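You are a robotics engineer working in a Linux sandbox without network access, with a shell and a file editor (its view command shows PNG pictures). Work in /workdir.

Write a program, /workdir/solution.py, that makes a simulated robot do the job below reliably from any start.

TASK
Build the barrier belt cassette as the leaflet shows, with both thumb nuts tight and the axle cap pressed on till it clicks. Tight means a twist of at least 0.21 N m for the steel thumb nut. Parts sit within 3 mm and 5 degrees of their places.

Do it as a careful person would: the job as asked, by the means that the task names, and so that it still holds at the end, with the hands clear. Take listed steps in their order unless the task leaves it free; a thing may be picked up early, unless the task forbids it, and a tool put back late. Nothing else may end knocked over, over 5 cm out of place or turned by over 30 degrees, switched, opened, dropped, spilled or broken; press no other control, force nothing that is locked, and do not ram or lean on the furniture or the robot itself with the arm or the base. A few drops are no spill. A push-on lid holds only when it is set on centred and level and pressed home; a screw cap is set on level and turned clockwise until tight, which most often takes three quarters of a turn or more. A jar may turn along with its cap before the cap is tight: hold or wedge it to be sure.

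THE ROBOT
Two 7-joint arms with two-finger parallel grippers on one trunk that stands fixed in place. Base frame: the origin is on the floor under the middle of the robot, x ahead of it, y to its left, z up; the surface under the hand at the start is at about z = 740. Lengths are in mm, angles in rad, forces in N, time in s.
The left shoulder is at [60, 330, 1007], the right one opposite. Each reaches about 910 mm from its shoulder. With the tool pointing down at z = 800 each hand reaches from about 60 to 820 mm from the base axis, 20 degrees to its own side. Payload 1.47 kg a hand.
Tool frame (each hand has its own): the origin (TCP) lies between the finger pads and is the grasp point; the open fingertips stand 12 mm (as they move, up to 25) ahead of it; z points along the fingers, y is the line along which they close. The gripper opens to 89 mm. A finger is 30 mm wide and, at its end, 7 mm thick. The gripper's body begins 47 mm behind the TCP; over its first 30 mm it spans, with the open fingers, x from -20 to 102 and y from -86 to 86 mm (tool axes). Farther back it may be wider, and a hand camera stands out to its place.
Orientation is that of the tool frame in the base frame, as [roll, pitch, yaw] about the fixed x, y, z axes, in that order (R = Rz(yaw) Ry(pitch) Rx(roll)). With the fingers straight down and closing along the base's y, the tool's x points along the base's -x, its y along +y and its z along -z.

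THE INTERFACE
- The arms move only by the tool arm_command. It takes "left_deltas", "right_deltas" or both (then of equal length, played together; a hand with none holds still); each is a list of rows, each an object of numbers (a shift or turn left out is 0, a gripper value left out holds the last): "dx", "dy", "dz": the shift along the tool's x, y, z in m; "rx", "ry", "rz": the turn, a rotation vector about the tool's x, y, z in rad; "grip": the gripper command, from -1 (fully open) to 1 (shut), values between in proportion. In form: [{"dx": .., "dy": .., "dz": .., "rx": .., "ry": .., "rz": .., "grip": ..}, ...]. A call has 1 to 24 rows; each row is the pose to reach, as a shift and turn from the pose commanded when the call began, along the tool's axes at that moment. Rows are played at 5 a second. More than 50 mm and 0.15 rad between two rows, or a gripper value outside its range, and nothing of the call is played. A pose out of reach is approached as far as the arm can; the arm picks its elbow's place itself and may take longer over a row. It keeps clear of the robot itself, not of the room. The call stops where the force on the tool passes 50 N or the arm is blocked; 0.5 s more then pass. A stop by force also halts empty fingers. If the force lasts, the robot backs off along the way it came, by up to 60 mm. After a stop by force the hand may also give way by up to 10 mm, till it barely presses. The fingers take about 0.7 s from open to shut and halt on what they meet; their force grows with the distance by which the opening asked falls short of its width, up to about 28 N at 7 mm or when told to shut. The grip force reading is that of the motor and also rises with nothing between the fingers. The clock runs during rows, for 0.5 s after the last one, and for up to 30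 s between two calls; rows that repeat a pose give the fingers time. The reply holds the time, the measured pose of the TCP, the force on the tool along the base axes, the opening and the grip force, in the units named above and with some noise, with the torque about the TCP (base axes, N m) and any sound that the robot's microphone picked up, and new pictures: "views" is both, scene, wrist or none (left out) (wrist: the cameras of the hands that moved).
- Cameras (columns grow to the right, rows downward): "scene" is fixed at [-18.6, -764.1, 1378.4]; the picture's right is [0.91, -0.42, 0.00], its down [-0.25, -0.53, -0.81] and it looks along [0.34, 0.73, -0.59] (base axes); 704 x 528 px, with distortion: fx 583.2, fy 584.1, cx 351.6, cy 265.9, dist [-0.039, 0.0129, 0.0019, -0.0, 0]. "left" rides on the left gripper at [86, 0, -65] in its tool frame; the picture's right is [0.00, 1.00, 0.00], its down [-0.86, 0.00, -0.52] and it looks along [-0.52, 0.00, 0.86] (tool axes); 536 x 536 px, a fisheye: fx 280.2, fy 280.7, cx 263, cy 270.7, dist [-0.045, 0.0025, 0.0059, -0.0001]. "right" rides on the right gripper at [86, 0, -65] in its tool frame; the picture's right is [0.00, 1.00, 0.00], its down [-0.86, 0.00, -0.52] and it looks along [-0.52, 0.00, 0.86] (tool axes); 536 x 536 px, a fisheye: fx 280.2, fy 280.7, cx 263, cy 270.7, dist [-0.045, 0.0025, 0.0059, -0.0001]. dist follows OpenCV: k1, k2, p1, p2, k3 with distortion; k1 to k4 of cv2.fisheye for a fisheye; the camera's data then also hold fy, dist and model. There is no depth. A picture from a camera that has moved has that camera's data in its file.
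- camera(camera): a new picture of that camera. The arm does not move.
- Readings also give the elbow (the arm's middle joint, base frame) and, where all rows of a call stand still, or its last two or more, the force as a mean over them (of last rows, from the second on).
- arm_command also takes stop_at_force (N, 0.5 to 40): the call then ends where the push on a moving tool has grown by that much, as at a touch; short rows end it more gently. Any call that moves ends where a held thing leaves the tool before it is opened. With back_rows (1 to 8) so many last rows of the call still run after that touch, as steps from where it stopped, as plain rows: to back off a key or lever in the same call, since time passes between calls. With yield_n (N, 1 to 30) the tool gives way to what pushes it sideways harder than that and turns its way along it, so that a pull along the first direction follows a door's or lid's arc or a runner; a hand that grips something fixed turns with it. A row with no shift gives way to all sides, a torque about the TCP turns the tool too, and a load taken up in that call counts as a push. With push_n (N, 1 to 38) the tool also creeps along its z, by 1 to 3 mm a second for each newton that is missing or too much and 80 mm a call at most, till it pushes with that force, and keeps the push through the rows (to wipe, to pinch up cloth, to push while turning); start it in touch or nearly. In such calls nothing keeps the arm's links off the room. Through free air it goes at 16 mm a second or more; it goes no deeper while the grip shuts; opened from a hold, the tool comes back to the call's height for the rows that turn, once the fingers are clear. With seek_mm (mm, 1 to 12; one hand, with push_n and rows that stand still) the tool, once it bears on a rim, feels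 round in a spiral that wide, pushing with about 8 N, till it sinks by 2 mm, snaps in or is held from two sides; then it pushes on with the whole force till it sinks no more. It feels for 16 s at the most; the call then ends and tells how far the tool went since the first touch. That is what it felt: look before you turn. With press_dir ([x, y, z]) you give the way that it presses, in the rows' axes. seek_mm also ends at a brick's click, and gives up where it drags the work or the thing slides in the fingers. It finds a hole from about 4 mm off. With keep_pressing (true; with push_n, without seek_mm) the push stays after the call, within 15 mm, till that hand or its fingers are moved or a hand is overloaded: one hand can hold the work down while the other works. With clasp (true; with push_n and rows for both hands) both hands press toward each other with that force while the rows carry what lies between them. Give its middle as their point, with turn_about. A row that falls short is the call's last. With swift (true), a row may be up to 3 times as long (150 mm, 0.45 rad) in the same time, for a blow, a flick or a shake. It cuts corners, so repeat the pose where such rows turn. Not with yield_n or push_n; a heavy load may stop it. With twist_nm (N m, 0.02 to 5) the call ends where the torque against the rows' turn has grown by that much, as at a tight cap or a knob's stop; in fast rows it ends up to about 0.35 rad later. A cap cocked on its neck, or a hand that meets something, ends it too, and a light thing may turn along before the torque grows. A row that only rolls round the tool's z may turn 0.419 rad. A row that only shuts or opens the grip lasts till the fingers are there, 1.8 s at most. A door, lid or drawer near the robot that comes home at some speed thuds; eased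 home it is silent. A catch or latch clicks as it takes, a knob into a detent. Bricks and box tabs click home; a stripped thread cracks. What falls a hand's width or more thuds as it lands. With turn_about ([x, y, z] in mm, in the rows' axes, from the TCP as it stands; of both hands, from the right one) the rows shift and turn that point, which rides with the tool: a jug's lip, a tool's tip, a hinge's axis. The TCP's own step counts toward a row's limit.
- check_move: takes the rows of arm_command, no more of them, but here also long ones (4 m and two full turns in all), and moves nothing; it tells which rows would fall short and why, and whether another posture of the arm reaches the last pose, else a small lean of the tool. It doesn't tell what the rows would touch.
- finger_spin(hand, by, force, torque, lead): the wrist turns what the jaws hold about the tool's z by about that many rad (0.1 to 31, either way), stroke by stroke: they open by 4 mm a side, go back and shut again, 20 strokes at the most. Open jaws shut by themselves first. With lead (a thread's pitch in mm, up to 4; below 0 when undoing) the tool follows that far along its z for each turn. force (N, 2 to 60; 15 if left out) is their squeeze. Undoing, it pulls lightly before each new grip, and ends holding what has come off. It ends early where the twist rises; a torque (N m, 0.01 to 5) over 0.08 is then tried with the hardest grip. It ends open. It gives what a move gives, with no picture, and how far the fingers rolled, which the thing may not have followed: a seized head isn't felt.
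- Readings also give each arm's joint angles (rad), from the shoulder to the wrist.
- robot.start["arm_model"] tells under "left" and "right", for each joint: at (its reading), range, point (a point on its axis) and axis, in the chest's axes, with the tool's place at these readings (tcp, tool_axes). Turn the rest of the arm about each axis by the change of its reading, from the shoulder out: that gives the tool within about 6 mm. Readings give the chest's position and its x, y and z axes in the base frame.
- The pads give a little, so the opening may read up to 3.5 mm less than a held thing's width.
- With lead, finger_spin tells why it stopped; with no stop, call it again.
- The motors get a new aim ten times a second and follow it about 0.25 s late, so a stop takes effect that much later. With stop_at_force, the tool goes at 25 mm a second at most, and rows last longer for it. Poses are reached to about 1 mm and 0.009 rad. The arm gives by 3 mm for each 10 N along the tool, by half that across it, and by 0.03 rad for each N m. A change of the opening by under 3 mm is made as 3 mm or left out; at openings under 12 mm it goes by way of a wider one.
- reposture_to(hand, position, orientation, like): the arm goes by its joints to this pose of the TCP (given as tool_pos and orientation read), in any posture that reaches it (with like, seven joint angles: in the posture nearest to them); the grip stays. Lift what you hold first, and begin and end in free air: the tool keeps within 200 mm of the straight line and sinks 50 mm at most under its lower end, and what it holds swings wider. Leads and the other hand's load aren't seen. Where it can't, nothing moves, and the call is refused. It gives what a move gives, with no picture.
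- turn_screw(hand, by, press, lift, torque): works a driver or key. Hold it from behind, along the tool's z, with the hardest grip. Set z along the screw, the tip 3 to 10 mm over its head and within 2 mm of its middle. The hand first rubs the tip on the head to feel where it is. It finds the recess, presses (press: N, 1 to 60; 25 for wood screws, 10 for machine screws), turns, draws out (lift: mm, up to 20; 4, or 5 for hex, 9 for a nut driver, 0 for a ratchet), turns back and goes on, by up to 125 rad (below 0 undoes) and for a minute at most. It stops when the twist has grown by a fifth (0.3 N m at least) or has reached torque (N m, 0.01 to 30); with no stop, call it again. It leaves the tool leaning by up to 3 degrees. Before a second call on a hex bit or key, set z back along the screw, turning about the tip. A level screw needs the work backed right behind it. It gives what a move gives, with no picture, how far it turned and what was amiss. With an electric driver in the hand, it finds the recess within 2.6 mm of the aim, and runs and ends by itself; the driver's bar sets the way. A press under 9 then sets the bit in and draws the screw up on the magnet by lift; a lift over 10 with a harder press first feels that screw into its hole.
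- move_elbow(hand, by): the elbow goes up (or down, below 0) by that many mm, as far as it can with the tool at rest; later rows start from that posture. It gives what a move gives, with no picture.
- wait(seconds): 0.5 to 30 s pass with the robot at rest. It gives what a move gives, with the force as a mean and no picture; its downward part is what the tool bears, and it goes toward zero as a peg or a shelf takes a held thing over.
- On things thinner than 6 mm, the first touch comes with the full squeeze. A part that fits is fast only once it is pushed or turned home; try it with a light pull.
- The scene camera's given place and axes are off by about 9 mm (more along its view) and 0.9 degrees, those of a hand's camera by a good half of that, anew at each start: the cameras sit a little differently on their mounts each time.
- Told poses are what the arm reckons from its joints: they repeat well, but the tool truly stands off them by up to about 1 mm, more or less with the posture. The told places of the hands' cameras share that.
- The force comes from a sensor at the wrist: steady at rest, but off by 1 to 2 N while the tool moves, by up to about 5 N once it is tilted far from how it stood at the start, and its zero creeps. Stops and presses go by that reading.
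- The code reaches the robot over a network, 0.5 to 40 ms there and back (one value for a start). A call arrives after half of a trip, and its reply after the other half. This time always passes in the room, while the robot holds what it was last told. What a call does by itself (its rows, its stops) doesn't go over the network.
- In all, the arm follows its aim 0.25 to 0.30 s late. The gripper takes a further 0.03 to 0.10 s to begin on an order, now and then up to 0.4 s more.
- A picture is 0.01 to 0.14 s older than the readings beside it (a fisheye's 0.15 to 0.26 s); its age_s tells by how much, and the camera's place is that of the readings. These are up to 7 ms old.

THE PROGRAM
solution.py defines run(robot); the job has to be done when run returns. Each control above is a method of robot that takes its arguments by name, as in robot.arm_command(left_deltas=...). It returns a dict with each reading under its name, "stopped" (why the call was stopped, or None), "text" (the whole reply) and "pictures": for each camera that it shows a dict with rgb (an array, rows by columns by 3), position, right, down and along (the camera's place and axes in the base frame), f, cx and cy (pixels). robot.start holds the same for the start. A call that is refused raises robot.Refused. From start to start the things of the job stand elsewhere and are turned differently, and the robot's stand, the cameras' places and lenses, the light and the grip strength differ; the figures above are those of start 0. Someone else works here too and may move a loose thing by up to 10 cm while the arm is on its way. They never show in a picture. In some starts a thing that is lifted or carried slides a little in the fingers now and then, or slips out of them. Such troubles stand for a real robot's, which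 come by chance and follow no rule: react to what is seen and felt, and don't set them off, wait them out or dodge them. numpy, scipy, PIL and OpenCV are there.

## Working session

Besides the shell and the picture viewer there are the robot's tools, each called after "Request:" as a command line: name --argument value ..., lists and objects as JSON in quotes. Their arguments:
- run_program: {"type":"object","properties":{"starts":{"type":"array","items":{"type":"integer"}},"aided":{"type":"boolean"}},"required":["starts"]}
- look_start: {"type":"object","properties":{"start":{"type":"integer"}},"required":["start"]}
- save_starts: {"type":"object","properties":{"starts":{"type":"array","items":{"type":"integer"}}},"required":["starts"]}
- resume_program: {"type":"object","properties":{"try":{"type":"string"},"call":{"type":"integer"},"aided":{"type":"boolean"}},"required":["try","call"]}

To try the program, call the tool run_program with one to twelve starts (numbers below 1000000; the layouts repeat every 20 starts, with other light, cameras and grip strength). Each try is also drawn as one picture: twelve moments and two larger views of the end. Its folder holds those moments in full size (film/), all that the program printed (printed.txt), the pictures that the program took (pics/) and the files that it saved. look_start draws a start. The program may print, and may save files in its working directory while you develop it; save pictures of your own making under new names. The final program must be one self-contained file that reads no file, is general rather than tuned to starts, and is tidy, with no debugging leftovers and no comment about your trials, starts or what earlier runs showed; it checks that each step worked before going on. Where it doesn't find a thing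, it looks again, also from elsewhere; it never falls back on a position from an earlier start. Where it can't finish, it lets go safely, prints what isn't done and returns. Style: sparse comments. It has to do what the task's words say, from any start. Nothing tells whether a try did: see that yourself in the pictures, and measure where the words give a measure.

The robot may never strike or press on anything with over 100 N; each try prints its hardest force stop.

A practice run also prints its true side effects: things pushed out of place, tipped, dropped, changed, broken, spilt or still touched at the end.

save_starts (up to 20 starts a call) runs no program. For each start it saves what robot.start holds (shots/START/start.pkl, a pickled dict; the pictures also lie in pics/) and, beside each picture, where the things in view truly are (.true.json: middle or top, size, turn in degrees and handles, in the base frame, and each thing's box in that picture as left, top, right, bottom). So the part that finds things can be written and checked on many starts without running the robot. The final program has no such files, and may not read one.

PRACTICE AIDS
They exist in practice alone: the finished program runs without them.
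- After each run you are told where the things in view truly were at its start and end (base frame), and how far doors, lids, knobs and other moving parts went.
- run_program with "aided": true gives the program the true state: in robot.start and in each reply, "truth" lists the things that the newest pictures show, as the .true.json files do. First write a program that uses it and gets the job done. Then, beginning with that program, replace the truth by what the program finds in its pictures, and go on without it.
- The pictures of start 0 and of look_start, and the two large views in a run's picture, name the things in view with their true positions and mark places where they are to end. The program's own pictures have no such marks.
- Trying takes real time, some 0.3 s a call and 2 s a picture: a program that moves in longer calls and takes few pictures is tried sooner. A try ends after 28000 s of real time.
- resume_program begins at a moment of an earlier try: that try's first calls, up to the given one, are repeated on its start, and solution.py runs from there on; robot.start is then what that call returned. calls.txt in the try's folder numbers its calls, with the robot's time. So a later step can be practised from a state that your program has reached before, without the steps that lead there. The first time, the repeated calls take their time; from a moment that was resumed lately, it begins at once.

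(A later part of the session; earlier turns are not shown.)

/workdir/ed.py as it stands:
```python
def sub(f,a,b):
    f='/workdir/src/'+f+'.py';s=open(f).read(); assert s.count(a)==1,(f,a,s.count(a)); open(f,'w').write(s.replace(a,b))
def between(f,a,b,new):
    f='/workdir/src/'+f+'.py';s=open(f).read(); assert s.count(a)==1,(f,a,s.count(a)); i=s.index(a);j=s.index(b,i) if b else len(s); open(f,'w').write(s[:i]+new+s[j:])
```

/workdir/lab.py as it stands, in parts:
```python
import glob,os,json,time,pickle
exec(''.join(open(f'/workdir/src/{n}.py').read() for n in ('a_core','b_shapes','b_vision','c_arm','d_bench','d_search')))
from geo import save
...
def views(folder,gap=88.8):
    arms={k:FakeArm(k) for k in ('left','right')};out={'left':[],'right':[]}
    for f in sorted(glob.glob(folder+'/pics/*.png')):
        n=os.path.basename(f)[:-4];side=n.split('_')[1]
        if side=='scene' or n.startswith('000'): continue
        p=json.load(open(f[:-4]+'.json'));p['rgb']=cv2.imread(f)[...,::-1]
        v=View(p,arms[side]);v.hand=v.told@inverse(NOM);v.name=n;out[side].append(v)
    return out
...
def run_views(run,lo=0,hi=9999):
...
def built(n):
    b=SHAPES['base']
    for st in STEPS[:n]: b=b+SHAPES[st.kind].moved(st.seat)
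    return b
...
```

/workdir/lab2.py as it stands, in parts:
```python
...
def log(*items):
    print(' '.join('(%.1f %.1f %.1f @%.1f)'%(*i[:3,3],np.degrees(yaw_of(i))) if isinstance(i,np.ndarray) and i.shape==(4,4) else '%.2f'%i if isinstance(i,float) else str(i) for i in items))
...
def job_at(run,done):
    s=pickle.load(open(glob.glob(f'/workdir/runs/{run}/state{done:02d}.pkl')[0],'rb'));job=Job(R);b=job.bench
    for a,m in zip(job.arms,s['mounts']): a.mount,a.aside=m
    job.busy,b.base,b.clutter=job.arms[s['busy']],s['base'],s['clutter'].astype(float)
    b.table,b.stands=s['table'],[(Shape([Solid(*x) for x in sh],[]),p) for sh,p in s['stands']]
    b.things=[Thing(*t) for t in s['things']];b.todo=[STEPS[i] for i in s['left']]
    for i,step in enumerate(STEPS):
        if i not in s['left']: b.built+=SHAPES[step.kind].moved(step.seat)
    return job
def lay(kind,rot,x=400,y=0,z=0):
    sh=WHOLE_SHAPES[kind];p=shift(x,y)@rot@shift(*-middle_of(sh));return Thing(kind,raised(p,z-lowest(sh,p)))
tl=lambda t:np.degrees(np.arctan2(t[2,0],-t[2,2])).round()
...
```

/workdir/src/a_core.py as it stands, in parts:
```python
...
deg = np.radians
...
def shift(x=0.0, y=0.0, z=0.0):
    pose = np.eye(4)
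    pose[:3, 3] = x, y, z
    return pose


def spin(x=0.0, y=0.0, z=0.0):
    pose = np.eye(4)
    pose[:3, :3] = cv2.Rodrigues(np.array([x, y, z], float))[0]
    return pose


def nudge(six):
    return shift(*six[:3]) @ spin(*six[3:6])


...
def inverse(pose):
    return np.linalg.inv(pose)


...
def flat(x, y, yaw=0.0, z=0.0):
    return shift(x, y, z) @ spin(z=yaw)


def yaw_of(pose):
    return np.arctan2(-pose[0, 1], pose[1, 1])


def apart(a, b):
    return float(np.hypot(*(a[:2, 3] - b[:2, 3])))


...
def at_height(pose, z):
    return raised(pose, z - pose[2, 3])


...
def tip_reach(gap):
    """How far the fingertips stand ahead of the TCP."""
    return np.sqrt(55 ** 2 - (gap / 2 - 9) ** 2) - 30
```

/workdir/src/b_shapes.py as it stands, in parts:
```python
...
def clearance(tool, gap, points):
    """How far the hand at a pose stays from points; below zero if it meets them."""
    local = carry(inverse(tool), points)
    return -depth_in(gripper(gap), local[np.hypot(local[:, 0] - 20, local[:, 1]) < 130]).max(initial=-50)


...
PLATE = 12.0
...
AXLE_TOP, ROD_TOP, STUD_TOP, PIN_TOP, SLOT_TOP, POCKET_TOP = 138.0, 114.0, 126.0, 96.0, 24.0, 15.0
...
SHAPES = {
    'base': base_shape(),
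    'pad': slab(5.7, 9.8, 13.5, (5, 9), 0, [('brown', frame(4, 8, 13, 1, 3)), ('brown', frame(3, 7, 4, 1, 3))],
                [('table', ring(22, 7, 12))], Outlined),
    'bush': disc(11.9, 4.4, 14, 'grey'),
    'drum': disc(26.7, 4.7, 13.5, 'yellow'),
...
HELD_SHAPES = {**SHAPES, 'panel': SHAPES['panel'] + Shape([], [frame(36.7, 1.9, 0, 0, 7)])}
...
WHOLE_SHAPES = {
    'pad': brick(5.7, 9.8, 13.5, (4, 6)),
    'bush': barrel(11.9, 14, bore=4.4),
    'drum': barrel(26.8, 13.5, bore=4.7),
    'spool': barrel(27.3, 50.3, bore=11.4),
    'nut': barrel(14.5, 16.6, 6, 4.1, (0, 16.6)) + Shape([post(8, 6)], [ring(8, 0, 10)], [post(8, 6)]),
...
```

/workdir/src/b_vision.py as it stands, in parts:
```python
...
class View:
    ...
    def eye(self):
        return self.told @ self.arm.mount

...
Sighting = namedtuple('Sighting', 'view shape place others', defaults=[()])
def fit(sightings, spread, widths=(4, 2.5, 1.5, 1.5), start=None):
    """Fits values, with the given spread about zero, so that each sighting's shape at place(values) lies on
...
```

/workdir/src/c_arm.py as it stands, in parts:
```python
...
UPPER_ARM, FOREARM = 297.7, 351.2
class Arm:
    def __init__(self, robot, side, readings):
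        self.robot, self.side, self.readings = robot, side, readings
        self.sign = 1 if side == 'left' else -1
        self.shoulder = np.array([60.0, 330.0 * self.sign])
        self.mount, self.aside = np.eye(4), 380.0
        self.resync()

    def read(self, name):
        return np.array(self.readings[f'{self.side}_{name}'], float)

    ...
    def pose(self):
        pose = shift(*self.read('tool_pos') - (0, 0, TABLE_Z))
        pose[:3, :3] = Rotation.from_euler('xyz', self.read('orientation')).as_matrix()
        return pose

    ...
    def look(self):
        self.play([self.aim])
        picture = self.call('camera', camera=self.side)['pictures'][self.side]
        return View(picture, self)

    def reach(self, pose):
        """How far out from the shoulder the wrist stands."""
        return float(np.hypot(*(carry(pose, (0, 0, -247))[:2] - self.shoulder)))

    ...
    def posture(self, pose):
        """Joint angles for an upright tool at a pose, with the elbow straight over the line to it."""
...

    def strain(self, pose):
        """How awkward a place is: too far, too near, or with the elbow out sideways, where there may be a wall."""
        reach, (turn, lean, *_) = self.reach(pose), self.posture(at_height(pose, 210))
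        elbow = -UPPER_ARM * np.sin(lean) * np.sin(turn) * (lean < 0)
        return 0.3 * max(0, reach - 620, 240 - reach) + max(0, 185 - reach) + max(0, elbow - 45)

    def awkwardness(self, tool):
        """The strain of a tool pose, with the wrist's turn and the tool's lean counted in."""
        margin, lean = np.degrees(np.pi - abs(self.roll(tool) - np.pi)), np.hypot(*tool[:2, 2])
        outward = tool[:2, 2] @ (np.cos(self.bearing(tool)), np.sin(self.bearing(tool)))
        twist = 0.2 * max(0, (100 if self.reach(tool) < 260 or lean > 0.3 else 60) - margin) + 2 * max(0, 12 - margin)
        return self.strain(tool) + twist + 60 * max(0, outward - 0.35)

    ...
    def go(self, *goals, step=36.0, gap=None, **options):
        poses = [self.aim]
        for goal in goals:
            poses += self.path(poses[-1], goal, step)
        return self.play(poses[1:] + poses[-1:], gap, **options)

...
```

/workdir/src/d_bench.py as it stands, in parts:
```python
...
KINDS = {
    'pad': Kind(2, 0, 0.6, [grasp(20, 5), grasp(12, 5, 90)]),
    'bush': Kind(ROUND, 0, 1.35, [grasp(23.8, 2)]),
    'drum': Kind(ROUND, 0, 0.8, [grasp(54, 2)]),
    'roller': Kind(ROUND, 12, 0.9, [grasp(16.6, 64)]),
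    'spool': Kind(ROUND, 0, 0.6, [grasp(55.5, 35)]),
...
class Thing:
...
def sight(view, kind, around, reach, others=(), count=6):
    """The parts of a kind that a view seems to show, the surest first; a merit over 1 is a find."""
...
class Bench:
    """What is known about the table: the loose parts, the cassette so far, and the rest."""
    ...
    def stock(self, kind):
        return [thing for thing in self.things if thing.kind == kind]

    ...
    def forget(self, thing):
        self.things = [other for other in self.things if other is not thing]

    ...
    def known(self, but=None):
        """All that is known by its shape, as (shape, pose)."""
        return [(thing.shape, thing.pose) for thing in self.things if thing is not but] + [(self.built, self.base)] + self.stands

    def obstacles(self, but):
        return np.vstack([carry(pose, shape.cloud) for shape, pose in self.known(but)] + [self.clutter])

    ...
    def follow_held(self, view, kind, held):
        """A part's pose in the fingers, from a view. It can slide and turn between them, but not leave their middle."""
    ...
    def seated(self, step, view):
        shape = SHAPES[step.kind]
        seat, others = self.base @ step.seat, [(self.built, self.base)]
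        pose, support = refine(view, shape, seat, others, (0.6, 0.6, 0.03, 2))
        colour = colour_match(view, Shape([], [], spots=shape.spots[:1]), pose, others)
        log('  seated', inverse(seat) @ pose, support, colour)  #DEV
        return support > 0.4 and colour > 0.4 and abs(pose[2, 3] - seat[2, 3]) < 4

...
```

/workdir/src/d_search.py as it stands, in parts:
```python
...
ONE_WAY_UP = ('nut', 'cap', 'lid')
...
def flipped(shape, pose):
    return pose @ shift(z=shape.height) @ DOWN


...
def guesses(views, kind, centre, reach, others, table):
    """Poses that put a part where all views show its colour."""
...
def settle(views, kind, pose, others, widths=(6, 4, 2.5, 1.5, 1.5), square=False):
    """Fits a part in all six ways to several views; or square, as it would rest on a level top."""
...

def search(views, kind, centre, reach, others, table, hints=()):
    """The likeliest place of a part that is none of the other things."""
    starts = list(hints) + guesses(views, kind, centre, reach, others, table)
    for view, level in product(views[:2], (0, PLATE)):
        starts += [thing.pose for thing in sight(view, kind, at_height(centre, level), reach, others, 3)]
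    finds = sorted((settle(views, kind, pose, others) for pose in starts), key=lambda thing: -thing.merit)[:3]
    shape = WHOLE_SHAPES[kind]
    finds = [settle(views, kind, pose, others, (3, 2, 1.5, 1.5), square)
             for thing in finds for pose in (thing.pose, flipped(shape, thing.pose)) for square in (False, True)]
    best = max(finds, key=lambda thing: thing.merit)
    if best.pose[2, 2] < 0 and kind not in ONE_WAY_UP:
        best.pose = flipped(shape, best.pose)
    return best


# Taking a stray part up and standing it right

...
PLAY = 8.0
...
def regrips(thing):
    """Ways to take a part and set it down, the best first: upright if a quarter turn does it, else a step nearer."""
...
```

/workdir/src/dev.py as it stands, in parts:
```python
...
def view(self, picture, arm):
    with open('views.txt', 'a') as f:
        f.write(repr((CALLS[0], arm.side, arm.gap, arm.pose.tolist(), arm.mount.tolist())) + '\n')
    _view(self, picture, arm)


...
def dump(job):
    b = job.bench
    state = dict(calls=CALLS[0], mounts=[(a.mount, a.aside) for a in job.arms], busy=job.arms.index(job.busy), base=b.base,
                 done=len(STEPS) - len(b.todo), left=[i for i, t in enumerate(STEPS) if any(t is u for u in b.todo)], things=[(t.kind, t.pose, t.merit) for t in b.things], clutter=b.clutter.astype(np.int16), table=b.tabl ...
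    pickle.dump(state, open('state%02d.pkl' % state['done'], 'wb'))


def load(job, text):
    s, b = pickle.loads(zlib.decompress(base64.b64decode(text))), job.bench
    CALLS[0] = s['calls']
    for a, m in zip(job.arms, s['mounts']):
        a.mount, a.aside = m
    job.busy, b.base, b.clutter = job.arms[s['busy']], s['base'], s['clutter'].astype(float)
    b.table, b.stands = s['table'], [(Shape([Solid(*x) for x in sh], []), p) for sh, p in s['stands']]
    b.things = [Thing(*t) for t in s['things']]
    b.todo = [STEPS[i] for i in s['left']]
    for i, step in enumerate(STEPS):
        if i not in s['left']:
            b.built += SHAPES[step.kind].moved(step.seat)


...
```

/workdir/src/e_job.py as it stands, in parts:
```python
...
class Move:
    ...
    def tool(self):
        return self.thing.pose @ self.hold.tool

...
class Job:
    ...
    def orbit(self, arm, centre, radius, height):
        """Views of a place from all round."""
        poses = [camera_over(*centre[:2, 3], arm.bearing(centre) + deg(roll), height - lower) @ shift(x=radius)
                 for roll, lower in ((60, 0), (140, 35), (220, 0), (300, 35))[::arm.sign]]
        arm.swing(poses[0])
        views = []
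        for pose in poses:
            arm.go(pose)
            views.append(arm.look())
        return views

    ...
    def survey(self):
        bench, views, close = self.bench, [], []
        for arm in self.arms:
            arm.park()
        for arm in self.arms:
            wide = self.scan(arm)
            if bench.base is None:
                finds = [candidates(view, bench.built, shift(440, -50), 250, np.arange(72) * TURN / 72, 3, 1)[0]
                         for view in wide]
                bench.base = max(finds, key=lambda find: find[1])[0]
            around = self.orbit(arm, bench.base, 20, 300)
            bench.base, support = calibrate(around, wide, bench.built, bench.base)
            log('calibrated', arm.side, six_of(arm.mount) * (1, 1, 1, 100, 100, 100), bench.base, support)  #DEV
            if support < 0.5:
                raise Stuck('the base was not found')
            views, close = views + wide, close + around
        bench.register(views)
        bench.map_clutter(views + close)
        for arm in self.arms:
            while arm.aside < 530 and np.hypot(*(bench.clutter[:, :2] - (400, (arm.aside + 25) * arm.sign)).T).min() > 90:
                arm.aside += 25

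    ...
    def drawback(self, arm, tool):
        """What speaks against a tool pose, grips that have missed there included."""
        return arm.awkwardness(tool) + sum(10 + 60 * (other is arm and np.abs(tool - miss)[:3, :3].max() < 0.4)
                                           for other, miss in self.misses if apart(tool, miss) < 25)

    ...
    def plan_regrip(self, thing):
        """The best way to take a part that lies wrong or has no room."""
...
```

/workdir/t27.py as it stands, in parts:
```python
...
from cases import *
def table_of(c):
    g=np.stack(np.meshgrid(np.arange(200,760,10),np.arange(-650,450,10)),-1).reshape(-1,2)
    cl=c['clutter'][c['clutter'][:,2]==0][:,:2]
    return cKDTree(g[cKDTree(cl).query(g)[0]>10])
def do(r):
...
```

```bash
cd /workdir && cat > t33.py <<'E'
from lab2 import *
job=job_at('022_start20',7)
th=lay('bush',spin(z=.22)@spin(x=-np.pi/2),440,-120)
job.bench.forget([t for t in job.bench.stock('bush') if t.pose[1,3]>0][0])
print([(t.kind,t.pose[:2,3].round()) for t in job.bench.things if apart(t.pose,th.pose)<200])
job.plan_regrip(th)
others=job.bench.obstacles(th)
for r in regrips(th)[:14]:
    print(round(r.rating,1),r.tool[:3,3],np.degrees(yaw_of(r.tool)).round(),tl(r.tool),[round(job.drawback(a,r.tool)) for a in job.arms],clearance(r.tool,r.width+PLAY,others))
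V=run_views('022_start20',383,402)
vs=list(V.values())[-4:]
th=search(vs,'bush',shift(440,-120),100,job.bench.known(),job.bench.table)
print(th.pose,th.merit);job.plan_regrip(th)
for r in regrips(th)[:14]:
    print(round(r.rating,1),r.tool[:3,3],np.degrees(yaw_of(r.tool)).round(),tl(r.tool),[round(job.drawback(a,r.tool)) for a in job.arms],clearance(r.tool,r.width+PLAY,others))
E
python3 t33.py
```

```text
[('cap', array([ 363., -187.])), ('panel', array([ 436., -254.])), ('panel', array([ 437., -308.]))]
  regrip left 44.58 (439.2 -116.3 31.8 @102.6) tilt -0.00 width 23.79 rest [ 0. -1.  0.] room 30.73
79.2 [ 435.93 -101.78   29.43] -77.0 -30.0 [0, 20] -12.21150293134447
79.2 [ 444.07 -138.22   29.43] 103.0 -30.0 [5, 29] -11.778187684808017
78.7 [ 443.62 -136.19   30.63] 103.0 -30.0 [5, 29] -11.778187684808074
78.7 [ 436.38 -103.81   30.63] -77.0 -30.0 [0, 20] -11.855491991102951
77.5 [ 444.24 -138.94   30.71] 103.0 -30.0 [5, 30] -11.778187684808017
77.5 [ 435.76 -101.06   30.71] -77.0 -30.0 [0, 20] -12.763577458784653
76.8 [ 443.46 -135.46   29.35] 103.0 -30.0 [5, 29] -11.778187684808017
76.8 [ 436.54 -104.54   29.35] -77.0 -30.0 [0, 20] -10.371997119631743
76.5 [ 443.77 -136.86   27.44] -77.0 60.0 [0, 69] -37.35659918963218
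76.5 [ 436.23 -103.14   27.44] 103.0 60.0 [6, 25] -33.27499529593325
75.7 [ 435.98 -102.01   28.1 ] 103.0 60.0 [6, 25] -33.27499529593325
75.7 [ 444.02 -137.99   28.1 ] -77.0 60.0 [0, 69] -37.35659918963219
75.1 [ 435.7  -100.76   25.87] 103.0 60.0 [6, 25] -33.329282833432515
75.1 [ 444.3  -139.24   25.87] -77.0 60.0 [0, 70] -36.74132399719318
[[  -0.     -0.98   -0.22  441.83]
 [   0.     -0.22    0.98 -126.63]
 [  -1.     -0.      0.     11.5 ]
 [   0.      0.      0.      1.  ]] 0.6724689073902765
  regrip left 44.58 (439.5 -116.1 31.8 @102.7) tilt -0.00 width 23.79 rest [-1. -0.  0.] room 30.92
79.2 [ 436.21 -101.59   29.43] -77.0 -30.0 [0, 20] -12.322761411401643
79.2 [ 444.39 -138.01   29.43] 103.0 -30.0 [5, 29] -12.234930859844553
78.7 [ 436.66 -103.62   30.63] -77.0 -30.0 [0, 20] -11.919727477354257
78.7 [ 443.93 -135.99   30.63] 103.0 -30.0 [5, 29] -12.23493085984461
77.5 [ 436.04 -100.86   30.71] -77.0 -30.0 [0, 20] -12.554044244758472
77.5 [ 444.55 -138.74   30.71] 103.0 -30.0 [5, 30] -12.234930859844553
76.8 [ 436.83 -104.34   29.35] -77.0 -30.0 [0, 20] -10.436232605371373
76.8 [ 443.77 -135.26   29.35] 103.0 -30.0 [5, 29] -12.23493085984461
76.5 [ 436.51 -102.95   27.44] 103.0 60.0 [6, 25] -33.08265282686585
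76.5 [ 444.08 -136.66   27.44] -77.0 60.0 [0, 69] -37.29595050342269
75.7 [ 436.26 -101.82   28.1 ] 103.0 60.0 [6, 25] -33.08265282686597
75.7 [ 444.34 -137.78   28.1 ] -77.0 60.0 [0, 69] -37.29595050342269
75.1 [ 435.98 -100.56   25.87] 103.0 60.0 [6, 25] -33.393517667172105
75.1 [ 444.62 -139.04   25.87] -77.0 60.0 [0, 70] -36.80440356356161
```

```bash
cd /workdir && for c in "021_start17 272 281" "021_start20 312 320" "021_start14 395 470" "021_start21 420 470"; do set -- $c; echo == $1; ./lg $1 150 | awk -F'[][]' -v a=$2 -v b=$3 '$2>=a && $2<=b' | grep "true\|held\|gripped\|TROUB" | head -14; done
python3 - <<'E'
import glob,pickle,numpy as np
CELLS = np.stack(np.meshgrid(np.arange(100.0, 900, 10), np.arange(-800.0, 700, 10), indexing='ij'), -1)
for f in sorted(glob.glob('/workdir/runs/022*/state00.pkl')):
    s=pickle.load(open(f,'rb'));c=CELLS[s['table']];print(f[14:26],c.min(0),c.max(0),np.percentile(c[c[:,0]<400,1],[0.5,99.5]),len(s['things']),[m[1] for m in s['mounts']])
E
```

```text
== 021_start17
[275]     true red belt spool [543.0, -56.0, 922.0] [897.0, 948.0] yaw 20.00 tilt 1
[276]     true red belt spool [542.0, -57.0, 927.0] [902.0, 952.0] yaw 20.00 tilt 1
[277]     true red belt spool [487.0, -115.0, 928.0] [903.0, 953.0] yaw 17.00 tilt 0
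[278]     true red belt spool [487.0, -115.0, 927.0] [902.0, 953.0] yaw 17.00 tilt 0
[279]   held [ 0.76 -0.18  0.01 -0.    0.03 -0.  ] [0.33]
[280]     true red belt spool [542.0, -57.0, 901.0] [875.0, 926.0] yaw 20.00 tilt 1
[281]     true red belt spool [542.0, -57.0, 900.0] [874.0, 926.0] yaw 20.00 tilt 1
== 021_start20
[313]   gripped 15.60 [0.6 0.1 0. ]
[315]     true corner pillar [293.0, 304.0, 934.0] [887.0, 981.0] yaw -122.00 tilt 1
[316]     true corner pillar [306.0, 27.0, 934.0] [887.0, 981.0] yaw -114.00 tilt 1
[318]   held [-1.74  0.26 -0.02  0.    0.04  0.  ] [0.24]
[319]     true corner pillar [437.0, -17.0, 913.0] [866.0, 960.0] yaw -106.00 tilt 1
== 021_start14
[395]     true wall panel [335.0, -155.0, 952.0] [906.0, 999.0] yaw 92.00 tilt 0
[397]   held [-0.21  0.17 -0.01 -0.21  0.05 -0.09] [0.78]
[398]     true wall panel [374.0, -68.0, 930.0] [884.0, 976.0] yaw 99.00 tilt 0
[418]   gripped 4.00 [-0.2 -0.7 -0.1]
[420]     true wall panel [517.0, -355.0, 952.0] [905.0, 998.0] yaw 11.00 tilt 0
[421]     true wall panel [244.0, -87.0, 949.0] [903.0, 996.0] yaw 24.00 tilt 0
[422]     true wall panel [245.0, -87.0, 949.0] [903.0, 996.0] yaw 24.00 tilt 0
[423]   held [ 0.38 -0.06 -0.02 -0.1   0.08 -0.09] [0.6]
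[424]     true wall panel [332.0, -127.0, 929.0] [883.0, 976.0] yaw 9.00 tilt 0
[448]   gripped 4.00 [ 0.  -0.8  0.3]
[450]     true wall panel [526.0, -405.0, 952.0] [905.0, 998.0] yaw 11.00 tilt 0
[451]     true wall panel [336.0, -155.0, 950.0] [904.0, 996.0] yaw 82.00 tilt 0
[452]     true wall panel [337.0, -155.0, 950.0] [904.0, 996.0] yaw 82.00 tilt 0
[453]   held [-0.13  0.16 -0.01 -0.22  0.06 -0.09] [0.78]
== 021_start21
[425]   gripped 4.00 [ 0.   0.5 -0.1]
[427]     true wall panel [384.0, -187.0, 951.0] [905.0, 997.0] yaw 7.00 tilt 0
[428]     true wall panel [427.0, 21.0, 952.0] [906.0, 998.0] yaw 22.00 tilt 0
[430]   held [ 0.15  0.02 -0.    0.02  0.03 -0.02] [0.75]
[431]     true wall panel [517.0, -11.0, 930.0] [884.0, 977.0] yaw 13.00 tilt 0
[440]     true wall panel [517.0, -11.0, 918.0] [872.0, 965.0] yaw 14.00 tilt 0
[441]     true wall panel [517.0, -11.0, 948.0] [902.0, 994.0] yaw 14.00 tilt 0
[442]     true wall panel [426.0, 21.0, 949.0] [902.0, 995.0] yaw 23.00 tilt 0
[443]     true wall panel [426.0, 21.0, 948.0] [902.0, 995.0] yaw 23.00 tilt 0
[444]   held [ 0.43 -0.05  0.   -0.01  0.04 -0.02] [0.72]
[445]     true wall panel [516.0, -11.0, 927.0] [881.0, 973.0] yaw 14.00 tilt 0
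[454]     true wall panel [517.0, -11.0, 919.0] [872.0, 965.0] yaw 14.00 tilt 0
[455]     true wall panel [516.0, -11.0, 948.0] [901.0, 994.0] yaw 14.00 tilt 0
[456]     true wall panel [426.0, 21.0, 948.0] [902.0, 995.0] yaw 22.00 tilt 0
022_start14/ [ 200. -720.] [890. 510.] [-690.  490.] 19 [530.0, 405.0]
022_start17/ [ 170. -800.] [890. 690.] [-760.  490.] 19 [530.0, 405.0]
022_start2/s [ 140. -740.] [890. 450.] [-740.  450.] 19 [480.0, 380.0]
022_start20/ [ 180. -690.] [890. 610.] [-590.  600.] 19 [505.0, 505.0]
022_start21/ [ 140. -600.] [890. 600.] [-590.  590.] 19 [505.0, 505.0]
022_start3/s [ 260. -800.] [890. 650.] [-540.  640.] 19 [455.0, 530.0]
022_start4/s [ 160. -610.] [890. 610.] [-590.  600.] 18 [505.0, 505.0]
022_start9/s [ 230. -720.] [890. 510.] [-700.  500.] 19 [530.0, 405.0]
```

```bash
cd /workdir && python3 - <<'E'
from ed import *
between('d_bench','    def follow_held(self','    def seated(self','''    def follow_held(self, view, kind, held):
        """A part's pose in the fingers, from a view. It can slide and turn between them, but not leave their middle."""
        pivot = shift(z=tip_reach(view.gap) - 5)

        def moved(values):
            return pivot @ nudge(values) @ inverse(pivot) @ held

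        sightings = [Sighting(view, HELD_SHAPES[kind], lambda values: view.hand @ moved(values), [(self.built, self.base)])]
        twist = {'pad': 0.01, 'lid': 0.03}.get(kind, 0.003)
        values, support = fit(sightings, (1.2, 0.5, 2 if kind == 'panel' else 0.1, 0.003, 0.005, twist), (5, 4, 2.5, 1.5, 1.5))
        log('  held', values * (1, 1, 1, 57, 57, 57), support)  #DEV
        if kind == 'pad':
            # The hand has no room to make up for a pad's tilt.
            change = inverse(held) @ moved(values)
            return held @ flat(*change[:2, 3], yaw_of(change), change[2, 3])
        if support[0] < 0.6 and kind != 'cap':
            slides = np.arange(0, min(30, SHAPES[kind].height / 2), 4)
            twists = np.linspace(-0.3, 0.3, 7) if kind == 'lid' else [0]
            slid, share = max((fit(sightings, (3, 0.5, 15, 0.003, 0.02, 5 * twist), start=(x, 0, z, 0, 0, turn))
                               for x, z, turn in product((-4, 0, 4), slides, twists)), key=lambda found: found[1][0])
            log('  slid', slid * (1, 1, 1, 57, 57, 57), share)  #DEV
            values = slid if share[0] > support[0] + 0.15 else values
        return moved(values * (1, 1, 1, 0, 1, kind == 'lid'))

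''')
E
cat > t34.py <<'E'
from lab2 import *
import re
b=Bench()
for f in sorted(glob.glob('runs/02[12]*/log.txt')):
    run=f[5:-8];kind=None;base=None
    L=open(f).read().split('\n')
    for i,l in enumerate(L):
        m=re.match(r'\[\d+\] (\d+) (\w+) ',l)
        if m: kind=m[2];n=int(m[1])
        m=re.match(r'\[(\d+)\]   held \[(.*)\] \[(.*)\]',l)
        if m and float(m[3])<0.6 and kind not in('pad','cap'):
            c=int(m[1]);v=run_views(run,c,c)[c];bm=re.search(r'\((\S+) (\S+) (\S+) @(\S+)\)',L[i+1])
            if not bm: continue
            b.base=flat(float(bm[1]),float(bm[2]),deg(float(bm[4])));b.built=built(n)
            print(run,c,kind,[x for x in L[i-3:i] if 'true' in x][-1:]);t0=time.time()
            for h in KINDS[kind].holds: b.follow_held(v,kind,inverse(h.tool))
            print('%.1f'%(time.time()-t0))
E
python3 t34.py
```

```text
021_start14 207 roller ['[207]     true belt roller [243.0, -89.0, 949.0] [905.0, 993.0] yaw -24.00 tilt 1']
  held [ 0.18  0.01 -0.   -0.11  0.01  0.  ] [0.54]
  slid [ 3.    0.18 -2.3  -0.15  0.28  0.01] [0.64]
0.2
021_start17 279 spool ['[279]     true red belt spool [487.0, -115.0, 927.0] [902.0, 953.0] yaw 17.00 tilt 0']
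  held [ 2.29  0.59  0.07 -0.01  0.31  0.  ] [0.56]
  slid [-0.14  0.5   2.7   0.09  0.48 -0.02] [0.85]
0.2
021_start17 291 spool ['[291]     true red belt spool [487.0, -114.0, 922.0] [896.0, 948.0] yaw 18.00 tilt 1']
  held [ 1.53 -0.2   0.01 -0.   -0.03  0.  ] [0.32]
  slid [ 0.41  0.32  7.7   0.01  1.65 -0.  ] [0.91]
0.2
021_start2 308 pillar ['[308]     true corner pillar [416.0, -125.0, 953.0] [906.0, 1000.0] yaw 141.00 tilt 0']
  held [-0.65 -0.58 -0.01 -0.05  0.04  0.  ] [0.55]
  slid [-4.25  0.14  2.75  0.02 -0.02  0.  ] [0.57]
0.2
021_start20 318 pillar ['[318]     true corner pillar [306.0, 27.0, 934.0] [887.0, 981.0] yaw -114.00 tilt 1']
  held [-1.15  0.26 -0.02 -0.    0.04 -0.  ] [0.27]
  slid [ 1.46  0.65 16.97  0.15  0.36 -0.01] [0.73]
0.2
021_start20 330 pillar ['[330]     true corner pillar [305.0, 29.0, 934.0] [887.0, 981.0] yaw -115.00 tilt 1']
  held [-1.01  0.17 -0.02 -0.    0.05 -0.  ] [0.34]
  slid [ 1.74  0.39 16.47  0.06 -0.28  0.  ] [0.78]
0.2
021_start20 342 pillar ['[342]     true corner pillar [305.0, 29.0, 933.0] [887.0, 980.0] yaw -114.00 tilt 1']
  held [-0.96  0.49 -0.02 -0.03  0.04  0.  ] [0.36]
  slid [ 1.48  0.68 16.84  0.01 -0.35  0.  ] [0.81]
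0.2
022_start14 328 pillar ['[328]     true corner pillar [397.0, -43.0, 951.0] [904.0, 998.0] yaw -102.00 tilt 0']
  held [-2.58 -0.62 -0.02  0.05  0.07 -0.  ] [0.47]
  slid [ 0.51 -0.84 -2.71  0.06 -0.34  0.  ] [0.59]
0.2
022_start14 455 panel ['[455]     true wall panel [245.0, -88.0, 951.0] [905.0, 997.0] yaw 24.00 tilt 0']
  held [ 0.86 -0.05 -1.06 -0.08  0.08 -0.07] [0.53]
  slid [ 0.74  0.1  -1.04 -0.03  0.22 -0.37] [0.51]
0.3
022_start14 539 lid []
  held [-0.19  0.39 -0.01 -0.03  0.06 -1.23] [0.12]
  slid [ 0.86 -0.05  5.12 -0.01  0.28  2.8 ] [0.8]
  held [ 0.89 -0.12 -0.    0.01 -0.03  0.31] [0.05]
  slid [  0.23  -0.21   6.17   0.02  -0.39 -17.53] [0.32]
  held [ 0.23 -0.5   0.01  0.02  0.03 -0.94] [0.08]
  slid [ 1.52 -0.24  5.    0.03  0.46  9.42] [0.33]
2.1
022_start17 494 lid []
  held [ 2.08 -0.24  0.03  0.01  0.01  1.7 ] [0.34]
  slid [-0.09 -0.2   2.1  -0.07 -0.9   6.66] [0.44]
  held [ 1.23  0.17  0.13 -0.05  0.4  -2.49] [0.68]
  held [ 2.09 -0.24  0.03 -0.   -0.01  2.77] [0.33]
  slid [  1.54  -0.3    0.63   0.06  -0.52 -10.73] [0.42]
1.4
022_start2 353 pillar ['[353]     true corner pillar [416.0, -124.0, 953.0] [906.0, 1000.0] yaw 141.00 tilt 0']
  held [-1.44  0.16 -0.01  0.07  0.05 -0.  ] [0.5]
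  slid [-1.78 -0.02  0.4   0.06  1.73 -0.02] [0.56]
0.2
022_start20 174 drum ['[174]     true spring drum [344.0, 100.0, 913.0] [905.0, 920.0] yaw -46.00 tilt 0']
  held [ 0.2  -0.06 -0.06 -0.02 -0.49 -0.  ] [0.71]
0.0
022_start21 234 roller ['[234]     true belt roller [426.0, 21.0, 949.0] [905.0, 993.0] yaw 87.00 tilt 0']
  held [ 0.46  0.32  0.   -0.1   0.02 -0.  ] [0.57]
  slid [ 0.7   0.55 10.93  0.06  0.   -0.  ] [0.61]
0.2
022_start3 214 bush ['[214]     true nylon bush [499.0, -31.0, 912.0] [905.0, 919.0] yaw 0.00 tilt 0']
  held [-1.78  0.09 -0.01  0.01  0.04 -0.  ] [0.57]
  slid [-1.98  0.13  0.08  0.01  0.31 -0.  ] [0.61]
0.0
022_start4 128 bush ['[128]     true nylon bush [277.0, 58.0, 917.0] [910.0, 924.0] yaw 140.00 tilt 0']
  held [-2.81  0.05 -0.03  0.   -0.05 -0.  ] [0.57]
  slid [ 0.65 -0.02 -2.93 -0.   -0.62 -0.  ] [0.86]
0.0
022_start4 301 bush ['[301]     true nylon bush [358.0, -40.0, 912.0] [905.0, 920.0] yaw 133.00 tilt 0']
  held [ 0.17 -0.08  0.    0.01 -0.01 -0.  ] [0.61]
0.0
022_start4 404 pillar ['[404]     true corner pillar [300.0, -18.0, 929.0] [883.0, 976.0] yaw -46.00 tilt 1']
  held [-1.37 -0.04 -0.02  0.02  0.04 -0.  ] [0.23]
  slid [ 1.15  0.   19.86  0.13  0.59 -0.02] [0.67]
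0.2
022_start9 361 pillar ['[361]     true corner pillar [580.0, -58.0, 952.0] [905.0, 999.0] yaw -96.00 tilt 0']
  held [-0.24 -0.35 -0.   -0.07 -0.02 -0.  ] [0.61]
0.0
```

```bash
cd /workdir && python3 - <<'E'
from ed import *
sub('d_bench',"        if support[0] < 0.6 and kind != 'cap':\n","        if support[0] < 0.75 and kind != 'cap':\n")
sub('c_arm',"self.mount, self.aside = np.eye(4), 380.0","self.mount, self.aside, self.wall = np.eye(4), 380.0, 450.0")
between('c_arm','    def strain(self','    def awkwardness','''    def strain(self, pose):
        """How awkward a place is: too far, too near, close to the other arm, or with the elbow out at a wall."""
        reach, (turn, lean, *_) = self.reach(pose), self.posture(at_height(pose, 210))
        elbow = abs(self.shoulder[1]) - UPPER_ARM * np.sin(lean) * np.sin(turn) * (lean < 0)
        to_other = np.hypot(*(pose[:2, 3] - self.shoulder * (1, -1)))
        return (0.3 * max(0, reach - 620, 240 - reach) + max(0, 185 - reach) + max(0, 300 - to_other)
                + max(0, elbow + 75 - self.wall))

''')
sub('e_job','''        for arm in self.arms:
            while arm.aside''','''        for arm in self.arms:
            arm.wall = np.percentile(arm.sign * CELLS[bench.table & (CELLS[..., 0] < 400), 1], 99)
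            while arm.aside''')
sub('e_job','''            arm.go(pose)
            views.append(arm.look())
''','''            if arm.go(pose) or not views:
                views.append(arm.look())
''')
between('d_search','def search(views','# Taking a stray','''def standing(views, kind, centre, reach, others, levels):
    """Poses in which views show a part upright, each with the number of views that agree."""
    seen = [thing for view, level in product(views, levels) for thing in sight(view, kind, at_height(centre, level), reach, others, 3)
            if thing.merit > 0.5 and all(apart(thing.pose, pose) > 12 for shape, pose in others if shape is thing.shape)]
    return [(sum(other.merit > 0.8 and np.linalg.norm((other.pose - thing.pose)[:3, 3]) < 3.5 for other in seen), thing.pose)
            for thing in sorted(seen, key=lambda thing: -thing.merit)]


def search(views, kind, centre, reach, others, table, hints=()):
    """The likeliest place of a part that is none of the other things."""
    shape = WHOLE_SHAPES[kind]
    upright = standing(views, kind, centre, reach, others, (0, PLATE, STUD_TOP)[:2 + (kind == 'lid')])
    agreed = [pose for count, pose in upright if count > 1][:1]
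    if agreed and kind not in ONE_WAY_UP:
        return Thing(kind, agreed[0], 1)
    starts = [*hints, *(pose for _, pose in upright[:8]), *guesses(views, kind, centre, reach, others, table)]
    finds = sorted((settle(views, kind, pose, others) for pose in starts), key=lambda thing: -thing.merit)[:3]
    finds = [settle(views, kind, pose, others, (3, 2, 1.5, 1.5), square)
             for thing in finds for pose in (thing.pose, flipped(shape, thing.pose)) for square in (False, True)]
    best = max(finds, key=lambda thing: thing.merit)
    if best.pose[2, 2] < 0 and kind not in ONE_WAY_UP:
        best.pose = flipped(shape, best.pose)
    return best


''')
sub('dev',"mounts=[(a.mount, a.aside) for","mounts=[(a.mount, a.aside, a.wall) for")
sub('dev',"        a.mount, a.aside = m\n","        a.mount, a.aside, a.wall = (*m, 450)[:3]\n")
s=open('lab2.py').read().replace("a.mount,a.aside=m","a.mount,a.aside,a.wall=(*m,450)[:3]");open('lab2.py','w').write(s)
s=open('t27.py').read()
i=s.index('def table_of');j=s.index('def do')
s=s[:i]+'''def table_of(c):
    cl=c['clutter'][c['clutter'][:,2]==0][:,:2]
    return (cKDTree(cl).query(CELLS)[0]>10)&(CELLS[...,0]>=200)&(CELLS[...,0]<760)&(CELLS[...,1]>=-650)&(CELLS[...,1]<450)
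'''+s[j:]
open('t27.py','w').write(s)
E
time OMP_NUM_THREADS=1 python3 t27.py all 2>&1 | sort | cut -c1-160
```

```text
bush 0 6 merit 1.00 0 [490. -10.  19.] low 12.0 tilt 0 ('err', [-4.0, 2.0, 12.0], 180) 0s
bush 1 4 merit 1.00 0 [540. -55.   7.] low 0.0 tilt 0  0s
bush 13 1 merit 0.31 [ 0.36  0.98  1.    1.    3.    0.   -3.35] [ 280. -301.   14.] low -0.0 tilt 62 ('err', [-149.0, -258.0, -5.0], 0) 5s
bush 15 1 merit 0.18 [ 0.43  1.    0.    1.    3.    0.   17.02] [ 292. -316.   31.] low 17.0 tilt 59  4s
bush 2 1 merit 0.22 [  0.52   0.96   0.     1.     3.     0.   107.78] [ 519. -250.  120.] low 107.8 tilt 82 ('err', [193.0, -62.0, 97.0], 90) 4s
bush 5 6 merit 0.48 [ 0.54  1.    1.    1.    4.    0.   -3.19] [199. 188.  14.] low -0.0 tilt 69 ('err', [-254.0, 686.0, 747.0], 0) 4s
bush 6 3 merit 1.00 0 [466.  -1.   7.] low 0.0 tilt 0 ('err', [1.0, 1.0, 0.0], 0) 0s
bush 8 2 merit 1.00 0 [589.   1.   7.] low 0.0 tilt 0 ('err', [0.0, -0.0, 0.0], 0) 0s
cap 0 2 merit 0.24 [ 0.27  0.99  1.    1.    4.    0.   51.52] [278. -88.  64.] low 51.5 tilt 36  3s
cap 13 0 merit 0.91 [ 0.97  0.98  1.    1.    4.    1.   -1.41] [ 378. -520.    8.] low -0.0 tilt 0  4s
cap 2 2 merit 0.74 [ 0.84  0.87  1.    1.    4.    0.   13.73] [ 332. -188.   21.] low 12.0 tilt 9  4s
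cap 5 1 merit 0.74 [ 0.77  1.    1.    1.    4.    1.   14.55] [ 335. -246.   22.] low 12.0 tilt 90  4s
cap 6 4 merit 0.66 [ 0.77  0.81  1.    1.    3.    0.   -2.47] [ 454. -506.   12.] low 0.0 tilt 34  3s
cap 8 6 merit 0.65 [ 0.73  0.88  1.    1.    4.    0.   -2.6 ] [ 387. -233.   10.] low -0.0 tilt 10  4s
nut 0 5 merit 0.54 [ 0.61  0.85  1.    1.    4.    0.   -4.48] [415. 316.  16.] low 0.0 tilt 103  5s
nut 1 1 merit 0.80 [ 0.9   0.91  1.    1.    4.    0.   -3.11] [396.   4.  11.] low 0.0 tilt 25  5s
nut 15 5 merit 0.74 [ 0.8   0.8   1.    1.    3.    1.   -1.29] [406. -72.   8.] low 0.0 tilt 180  5s
nut 5 7 merit 0.42 [ 0.42  0.95  1.    1.    4.    1.   -3.13] [ 418. -143.   14.] low 0.0 tilt 90  5s
nut 6 1 merit 0.85 [0.9  0.91 1.   1.   4.   1.   8.1 ] [294. 142.  20.] low 12.0 tilt 0  5s
nut 8 1 merit 0.43 [0.43 0.97 1.   1.   4.   1.   5.58] [691. 128.  14.] low 0.0 tilt 90  5s
pad 0 4 merit 1.00 0 [340. -53.   7.] low 0.0 tilt 0 ('err', [1.0, 1.0, -0.0], 0) 1s
pad 1 0 merit 1.00 0 [ 413. -114.   19.] low 12.0 tilt 0 ('err', [-75.0, -119.0, -3.0], 90) 1s
pad 13 2 merit 0.64 [ 0.8   0.95  1.    1.    2.    0.   11.07] [ 546. -324.   23.] low 12.0 tilt 51 ('err', [239.0, 285.0, 757.0], 90) 4s
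pad 15 0 merit 1.00 0 [ 394. -189.   19.] low 12.0 tilt 0  1s
pad 2 3 merit 1.00 0 [ 266. -259.    7.] low 0.0 tilt 0 ('err', [0.0, 1.0, -0.0], 180) 1s
pad 5 3 merit 1.00 0 [ 254. -329.    7.] low 0.0 tilt 0 ('err', [-0.0, -0.0, -0.0], 0) 1s
pad 6 6 merit 1.00 0 [ 386. -204.   19.] low 12.0 tilt 0 ('err', [-1.0, 4.0, 13.0], 90) 1s
panel 0 3 merit 0.76 [0.86 0.9  1.   1.   4.   0.   2.02] [ 546. -197.   14.] low 0.0 tilt 86 ('err', [2.0, 2.0, 4.0], 90) 7s
panel 1 3 merit 0.94 [1.   0.92 1.   1.   4.   1.   1.83] [297. -24.   2.] low 0.0 tilt 90 ('err', [1.0, -0.0, -0.0], 90) 7s
panel 13 3 merit 0.82 [0.87 1.   1.   1.   4.   1.   1.95] [ 625. -290.   37.] low 0.0 tilt 90 ('err', [1.0, 0.0, -0.0], 90) 6s
panel 15 3 merit 1.00 0 [ 562. -284.   58.] low 12.0 tilt 0  2s
panel 2 5 merit 0.53 [ 0.62  1.    1.    0.98  4.    0.   -1.92] [442. -27.  50.] low 0.0 tilt 22 ('err', [239.0, 163.0, 13.0], 90) 7s
panel 5 0 merit 1.00 0 [ 516. -301.   58.] low 12.0 tilt 0 ('err', [1.0, -1.0, 0.0], 0) 2s
panel 6 5 merit 0.40 [ 0.45  0.73  1.    1.    4.    0.   -2.45] [ 211. -290.   50.] low 0.0 tilt 50 ('err', [-3.0, -157.0, 42.0], 90) 6s
panel 8 5 merit 0.85 [0.96 0.97 1.   1.   4.   0.   0.19] [646.   7.  13.] low 0.0 tilt 81 ('err', [1.0, -0.0, 1.0], 97) 7s
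pillar 0 1 merit 0.78 [ 0.82  0.99  1.    1.    4.    1.   -3.49] [416. 313.   7.] low 0.0 tilt 90 ('err', [0.0, 0.0, 0.0], 90) 5s
pillar 1 6 merit 1.00 0 [400. 121.  47.] low 0.0 tilt 0  0s
pillar 13 4 merit 0.60 [ 0.62  0.99  1.    1.    4.    1.   -3.93] [418.  34.   7.] low 0.0 tilt 90 ('err', [1.0, 2.0, 0.0], 90) 5s
pillar 15 4 merit 0.67 [ 0.7   1.    1.    1.    4.    1.   10.08] [390. 207.  19.] low 12.0 tilt 90  5s
pillar 5 2 merit 0.59 [ 0.66  1.    1.    1.    4.    0.   -4.29] [489. 278.  13.] low 0.0 tilt 83 ('err', [2.0, -1.0, -1.0], 97) 4s
pillar 6 7 merit 1.00 0 [320. 228.  47.] low 0.0 tilt 0 ('err', [-0.0, -0.0, -12.0], 0) 0s
pillar 8 0 merit 1.00 0 [461. 128.  47.] low 0.0 tilt 0 ('err', [-0.0, -0.0, -0.0], 0) 0s
roller 0 0 merit 1.00 0 [308. 179.  56.] low 12.0 tilt 0 ('err', [1.0, -1.0, 0.0], 0) 0s
roller 1 2 merit 0.92 [ 0.98  1.    1.    1.    4.    1.   -0.83] [451. 144.   8.] low 0.0 tilt 90 ('err', [-0.0, 0.0, 0.0], 90) 5s
roller 13 5 merit 0.82 [ 0.86  1.    1.    1.    4.    1.   -2.07] [511. -11.   8.] low 0.0 tilt 90 ('err', [1.0, 1.0, 0.0], 90) 4s
roller 15 2 merit 1.00 0 [523. -89.  56.] low 12.0 tilt 0  0s
roller 2 0 merit 1.00 0 [ 299. -139.   56.] low 12.0 tilt 0 ('err', [1.0, -0.0, 0.0], 0) 0s
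roller 5 5 merit 0.87 [ 0.98  1.    1.    1.    4.    0.   11.05] [ 354. -184.   28.] low 12.0 tilt 80 ('err', [-1.0, -1.0, -0.0], 80) 4s
roller 6 2 merit 0.86 [ 0.97  0.92  1.    1.    4.    0.   -1.26] [376. 120.  12.] low 0.0 tilt 85 ('err', [1.0, 0.0, 1.0], 86) 4s
roller 8 4 merit 1.00 0 [486. 127.  44.] low 0.0 tilt 0 ('err', [-0.0, -0.0, 0.0], 0) 0s
spool 0 7 merit 0.80 [ 0.85  0.98  1.    1.    4.    1.   -5.99] [294. -31.  27.] low 0.0 tilt 90 ('err', [0.0, 2.0, -1.0], 90) 5s
spool 1 5 merit 1.00 0 [376.  55.  25.] low 0.0 tilt 0  1s
spool 13 6 merit 1.00 0 [ 542. -192.   25.] low 0.0 tilt 0 ('err', [0.0, -0.0, 0.0], 180) 1s
spool 15 6 merit 0.69 [ 0.78  1.    1.    1.    4.    0.   12.86] [ 480. -154.   43.] low 12.0 tilt 81  4s
spool 2 4 merit 0.51 [ 0.58  0.99  1.    1.    4.    0.   15.05] [ 358. -194.   44.] low 12.0 tilt 79 ('err', [-1.0, 1.0, -6.0], 114) 5s
spool 5 4 merit 1.00 0 [ 411. -123.   25.] low 0.0 tilt 0 ('err', [0.0, -0.0, 0.0], 0) 1s
spool 6 0 merit 1.00 0 [ 533. -134.   25.] low 0.0 tilt 0 ('err', [-1.0, -0.0, 0.0], 0) 1s
spool 8 3 merit 0.85 [ 0.93  0.93  1.    1.    3.    1.   -5.3 ] [ 422. -252.   27.] low 0.0 tilt 90 ('err', [-2.0, -5.0, -1.0], 90) 4s
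real	1m36.911s
user	3m3.210s
sys	0m5.044s
```

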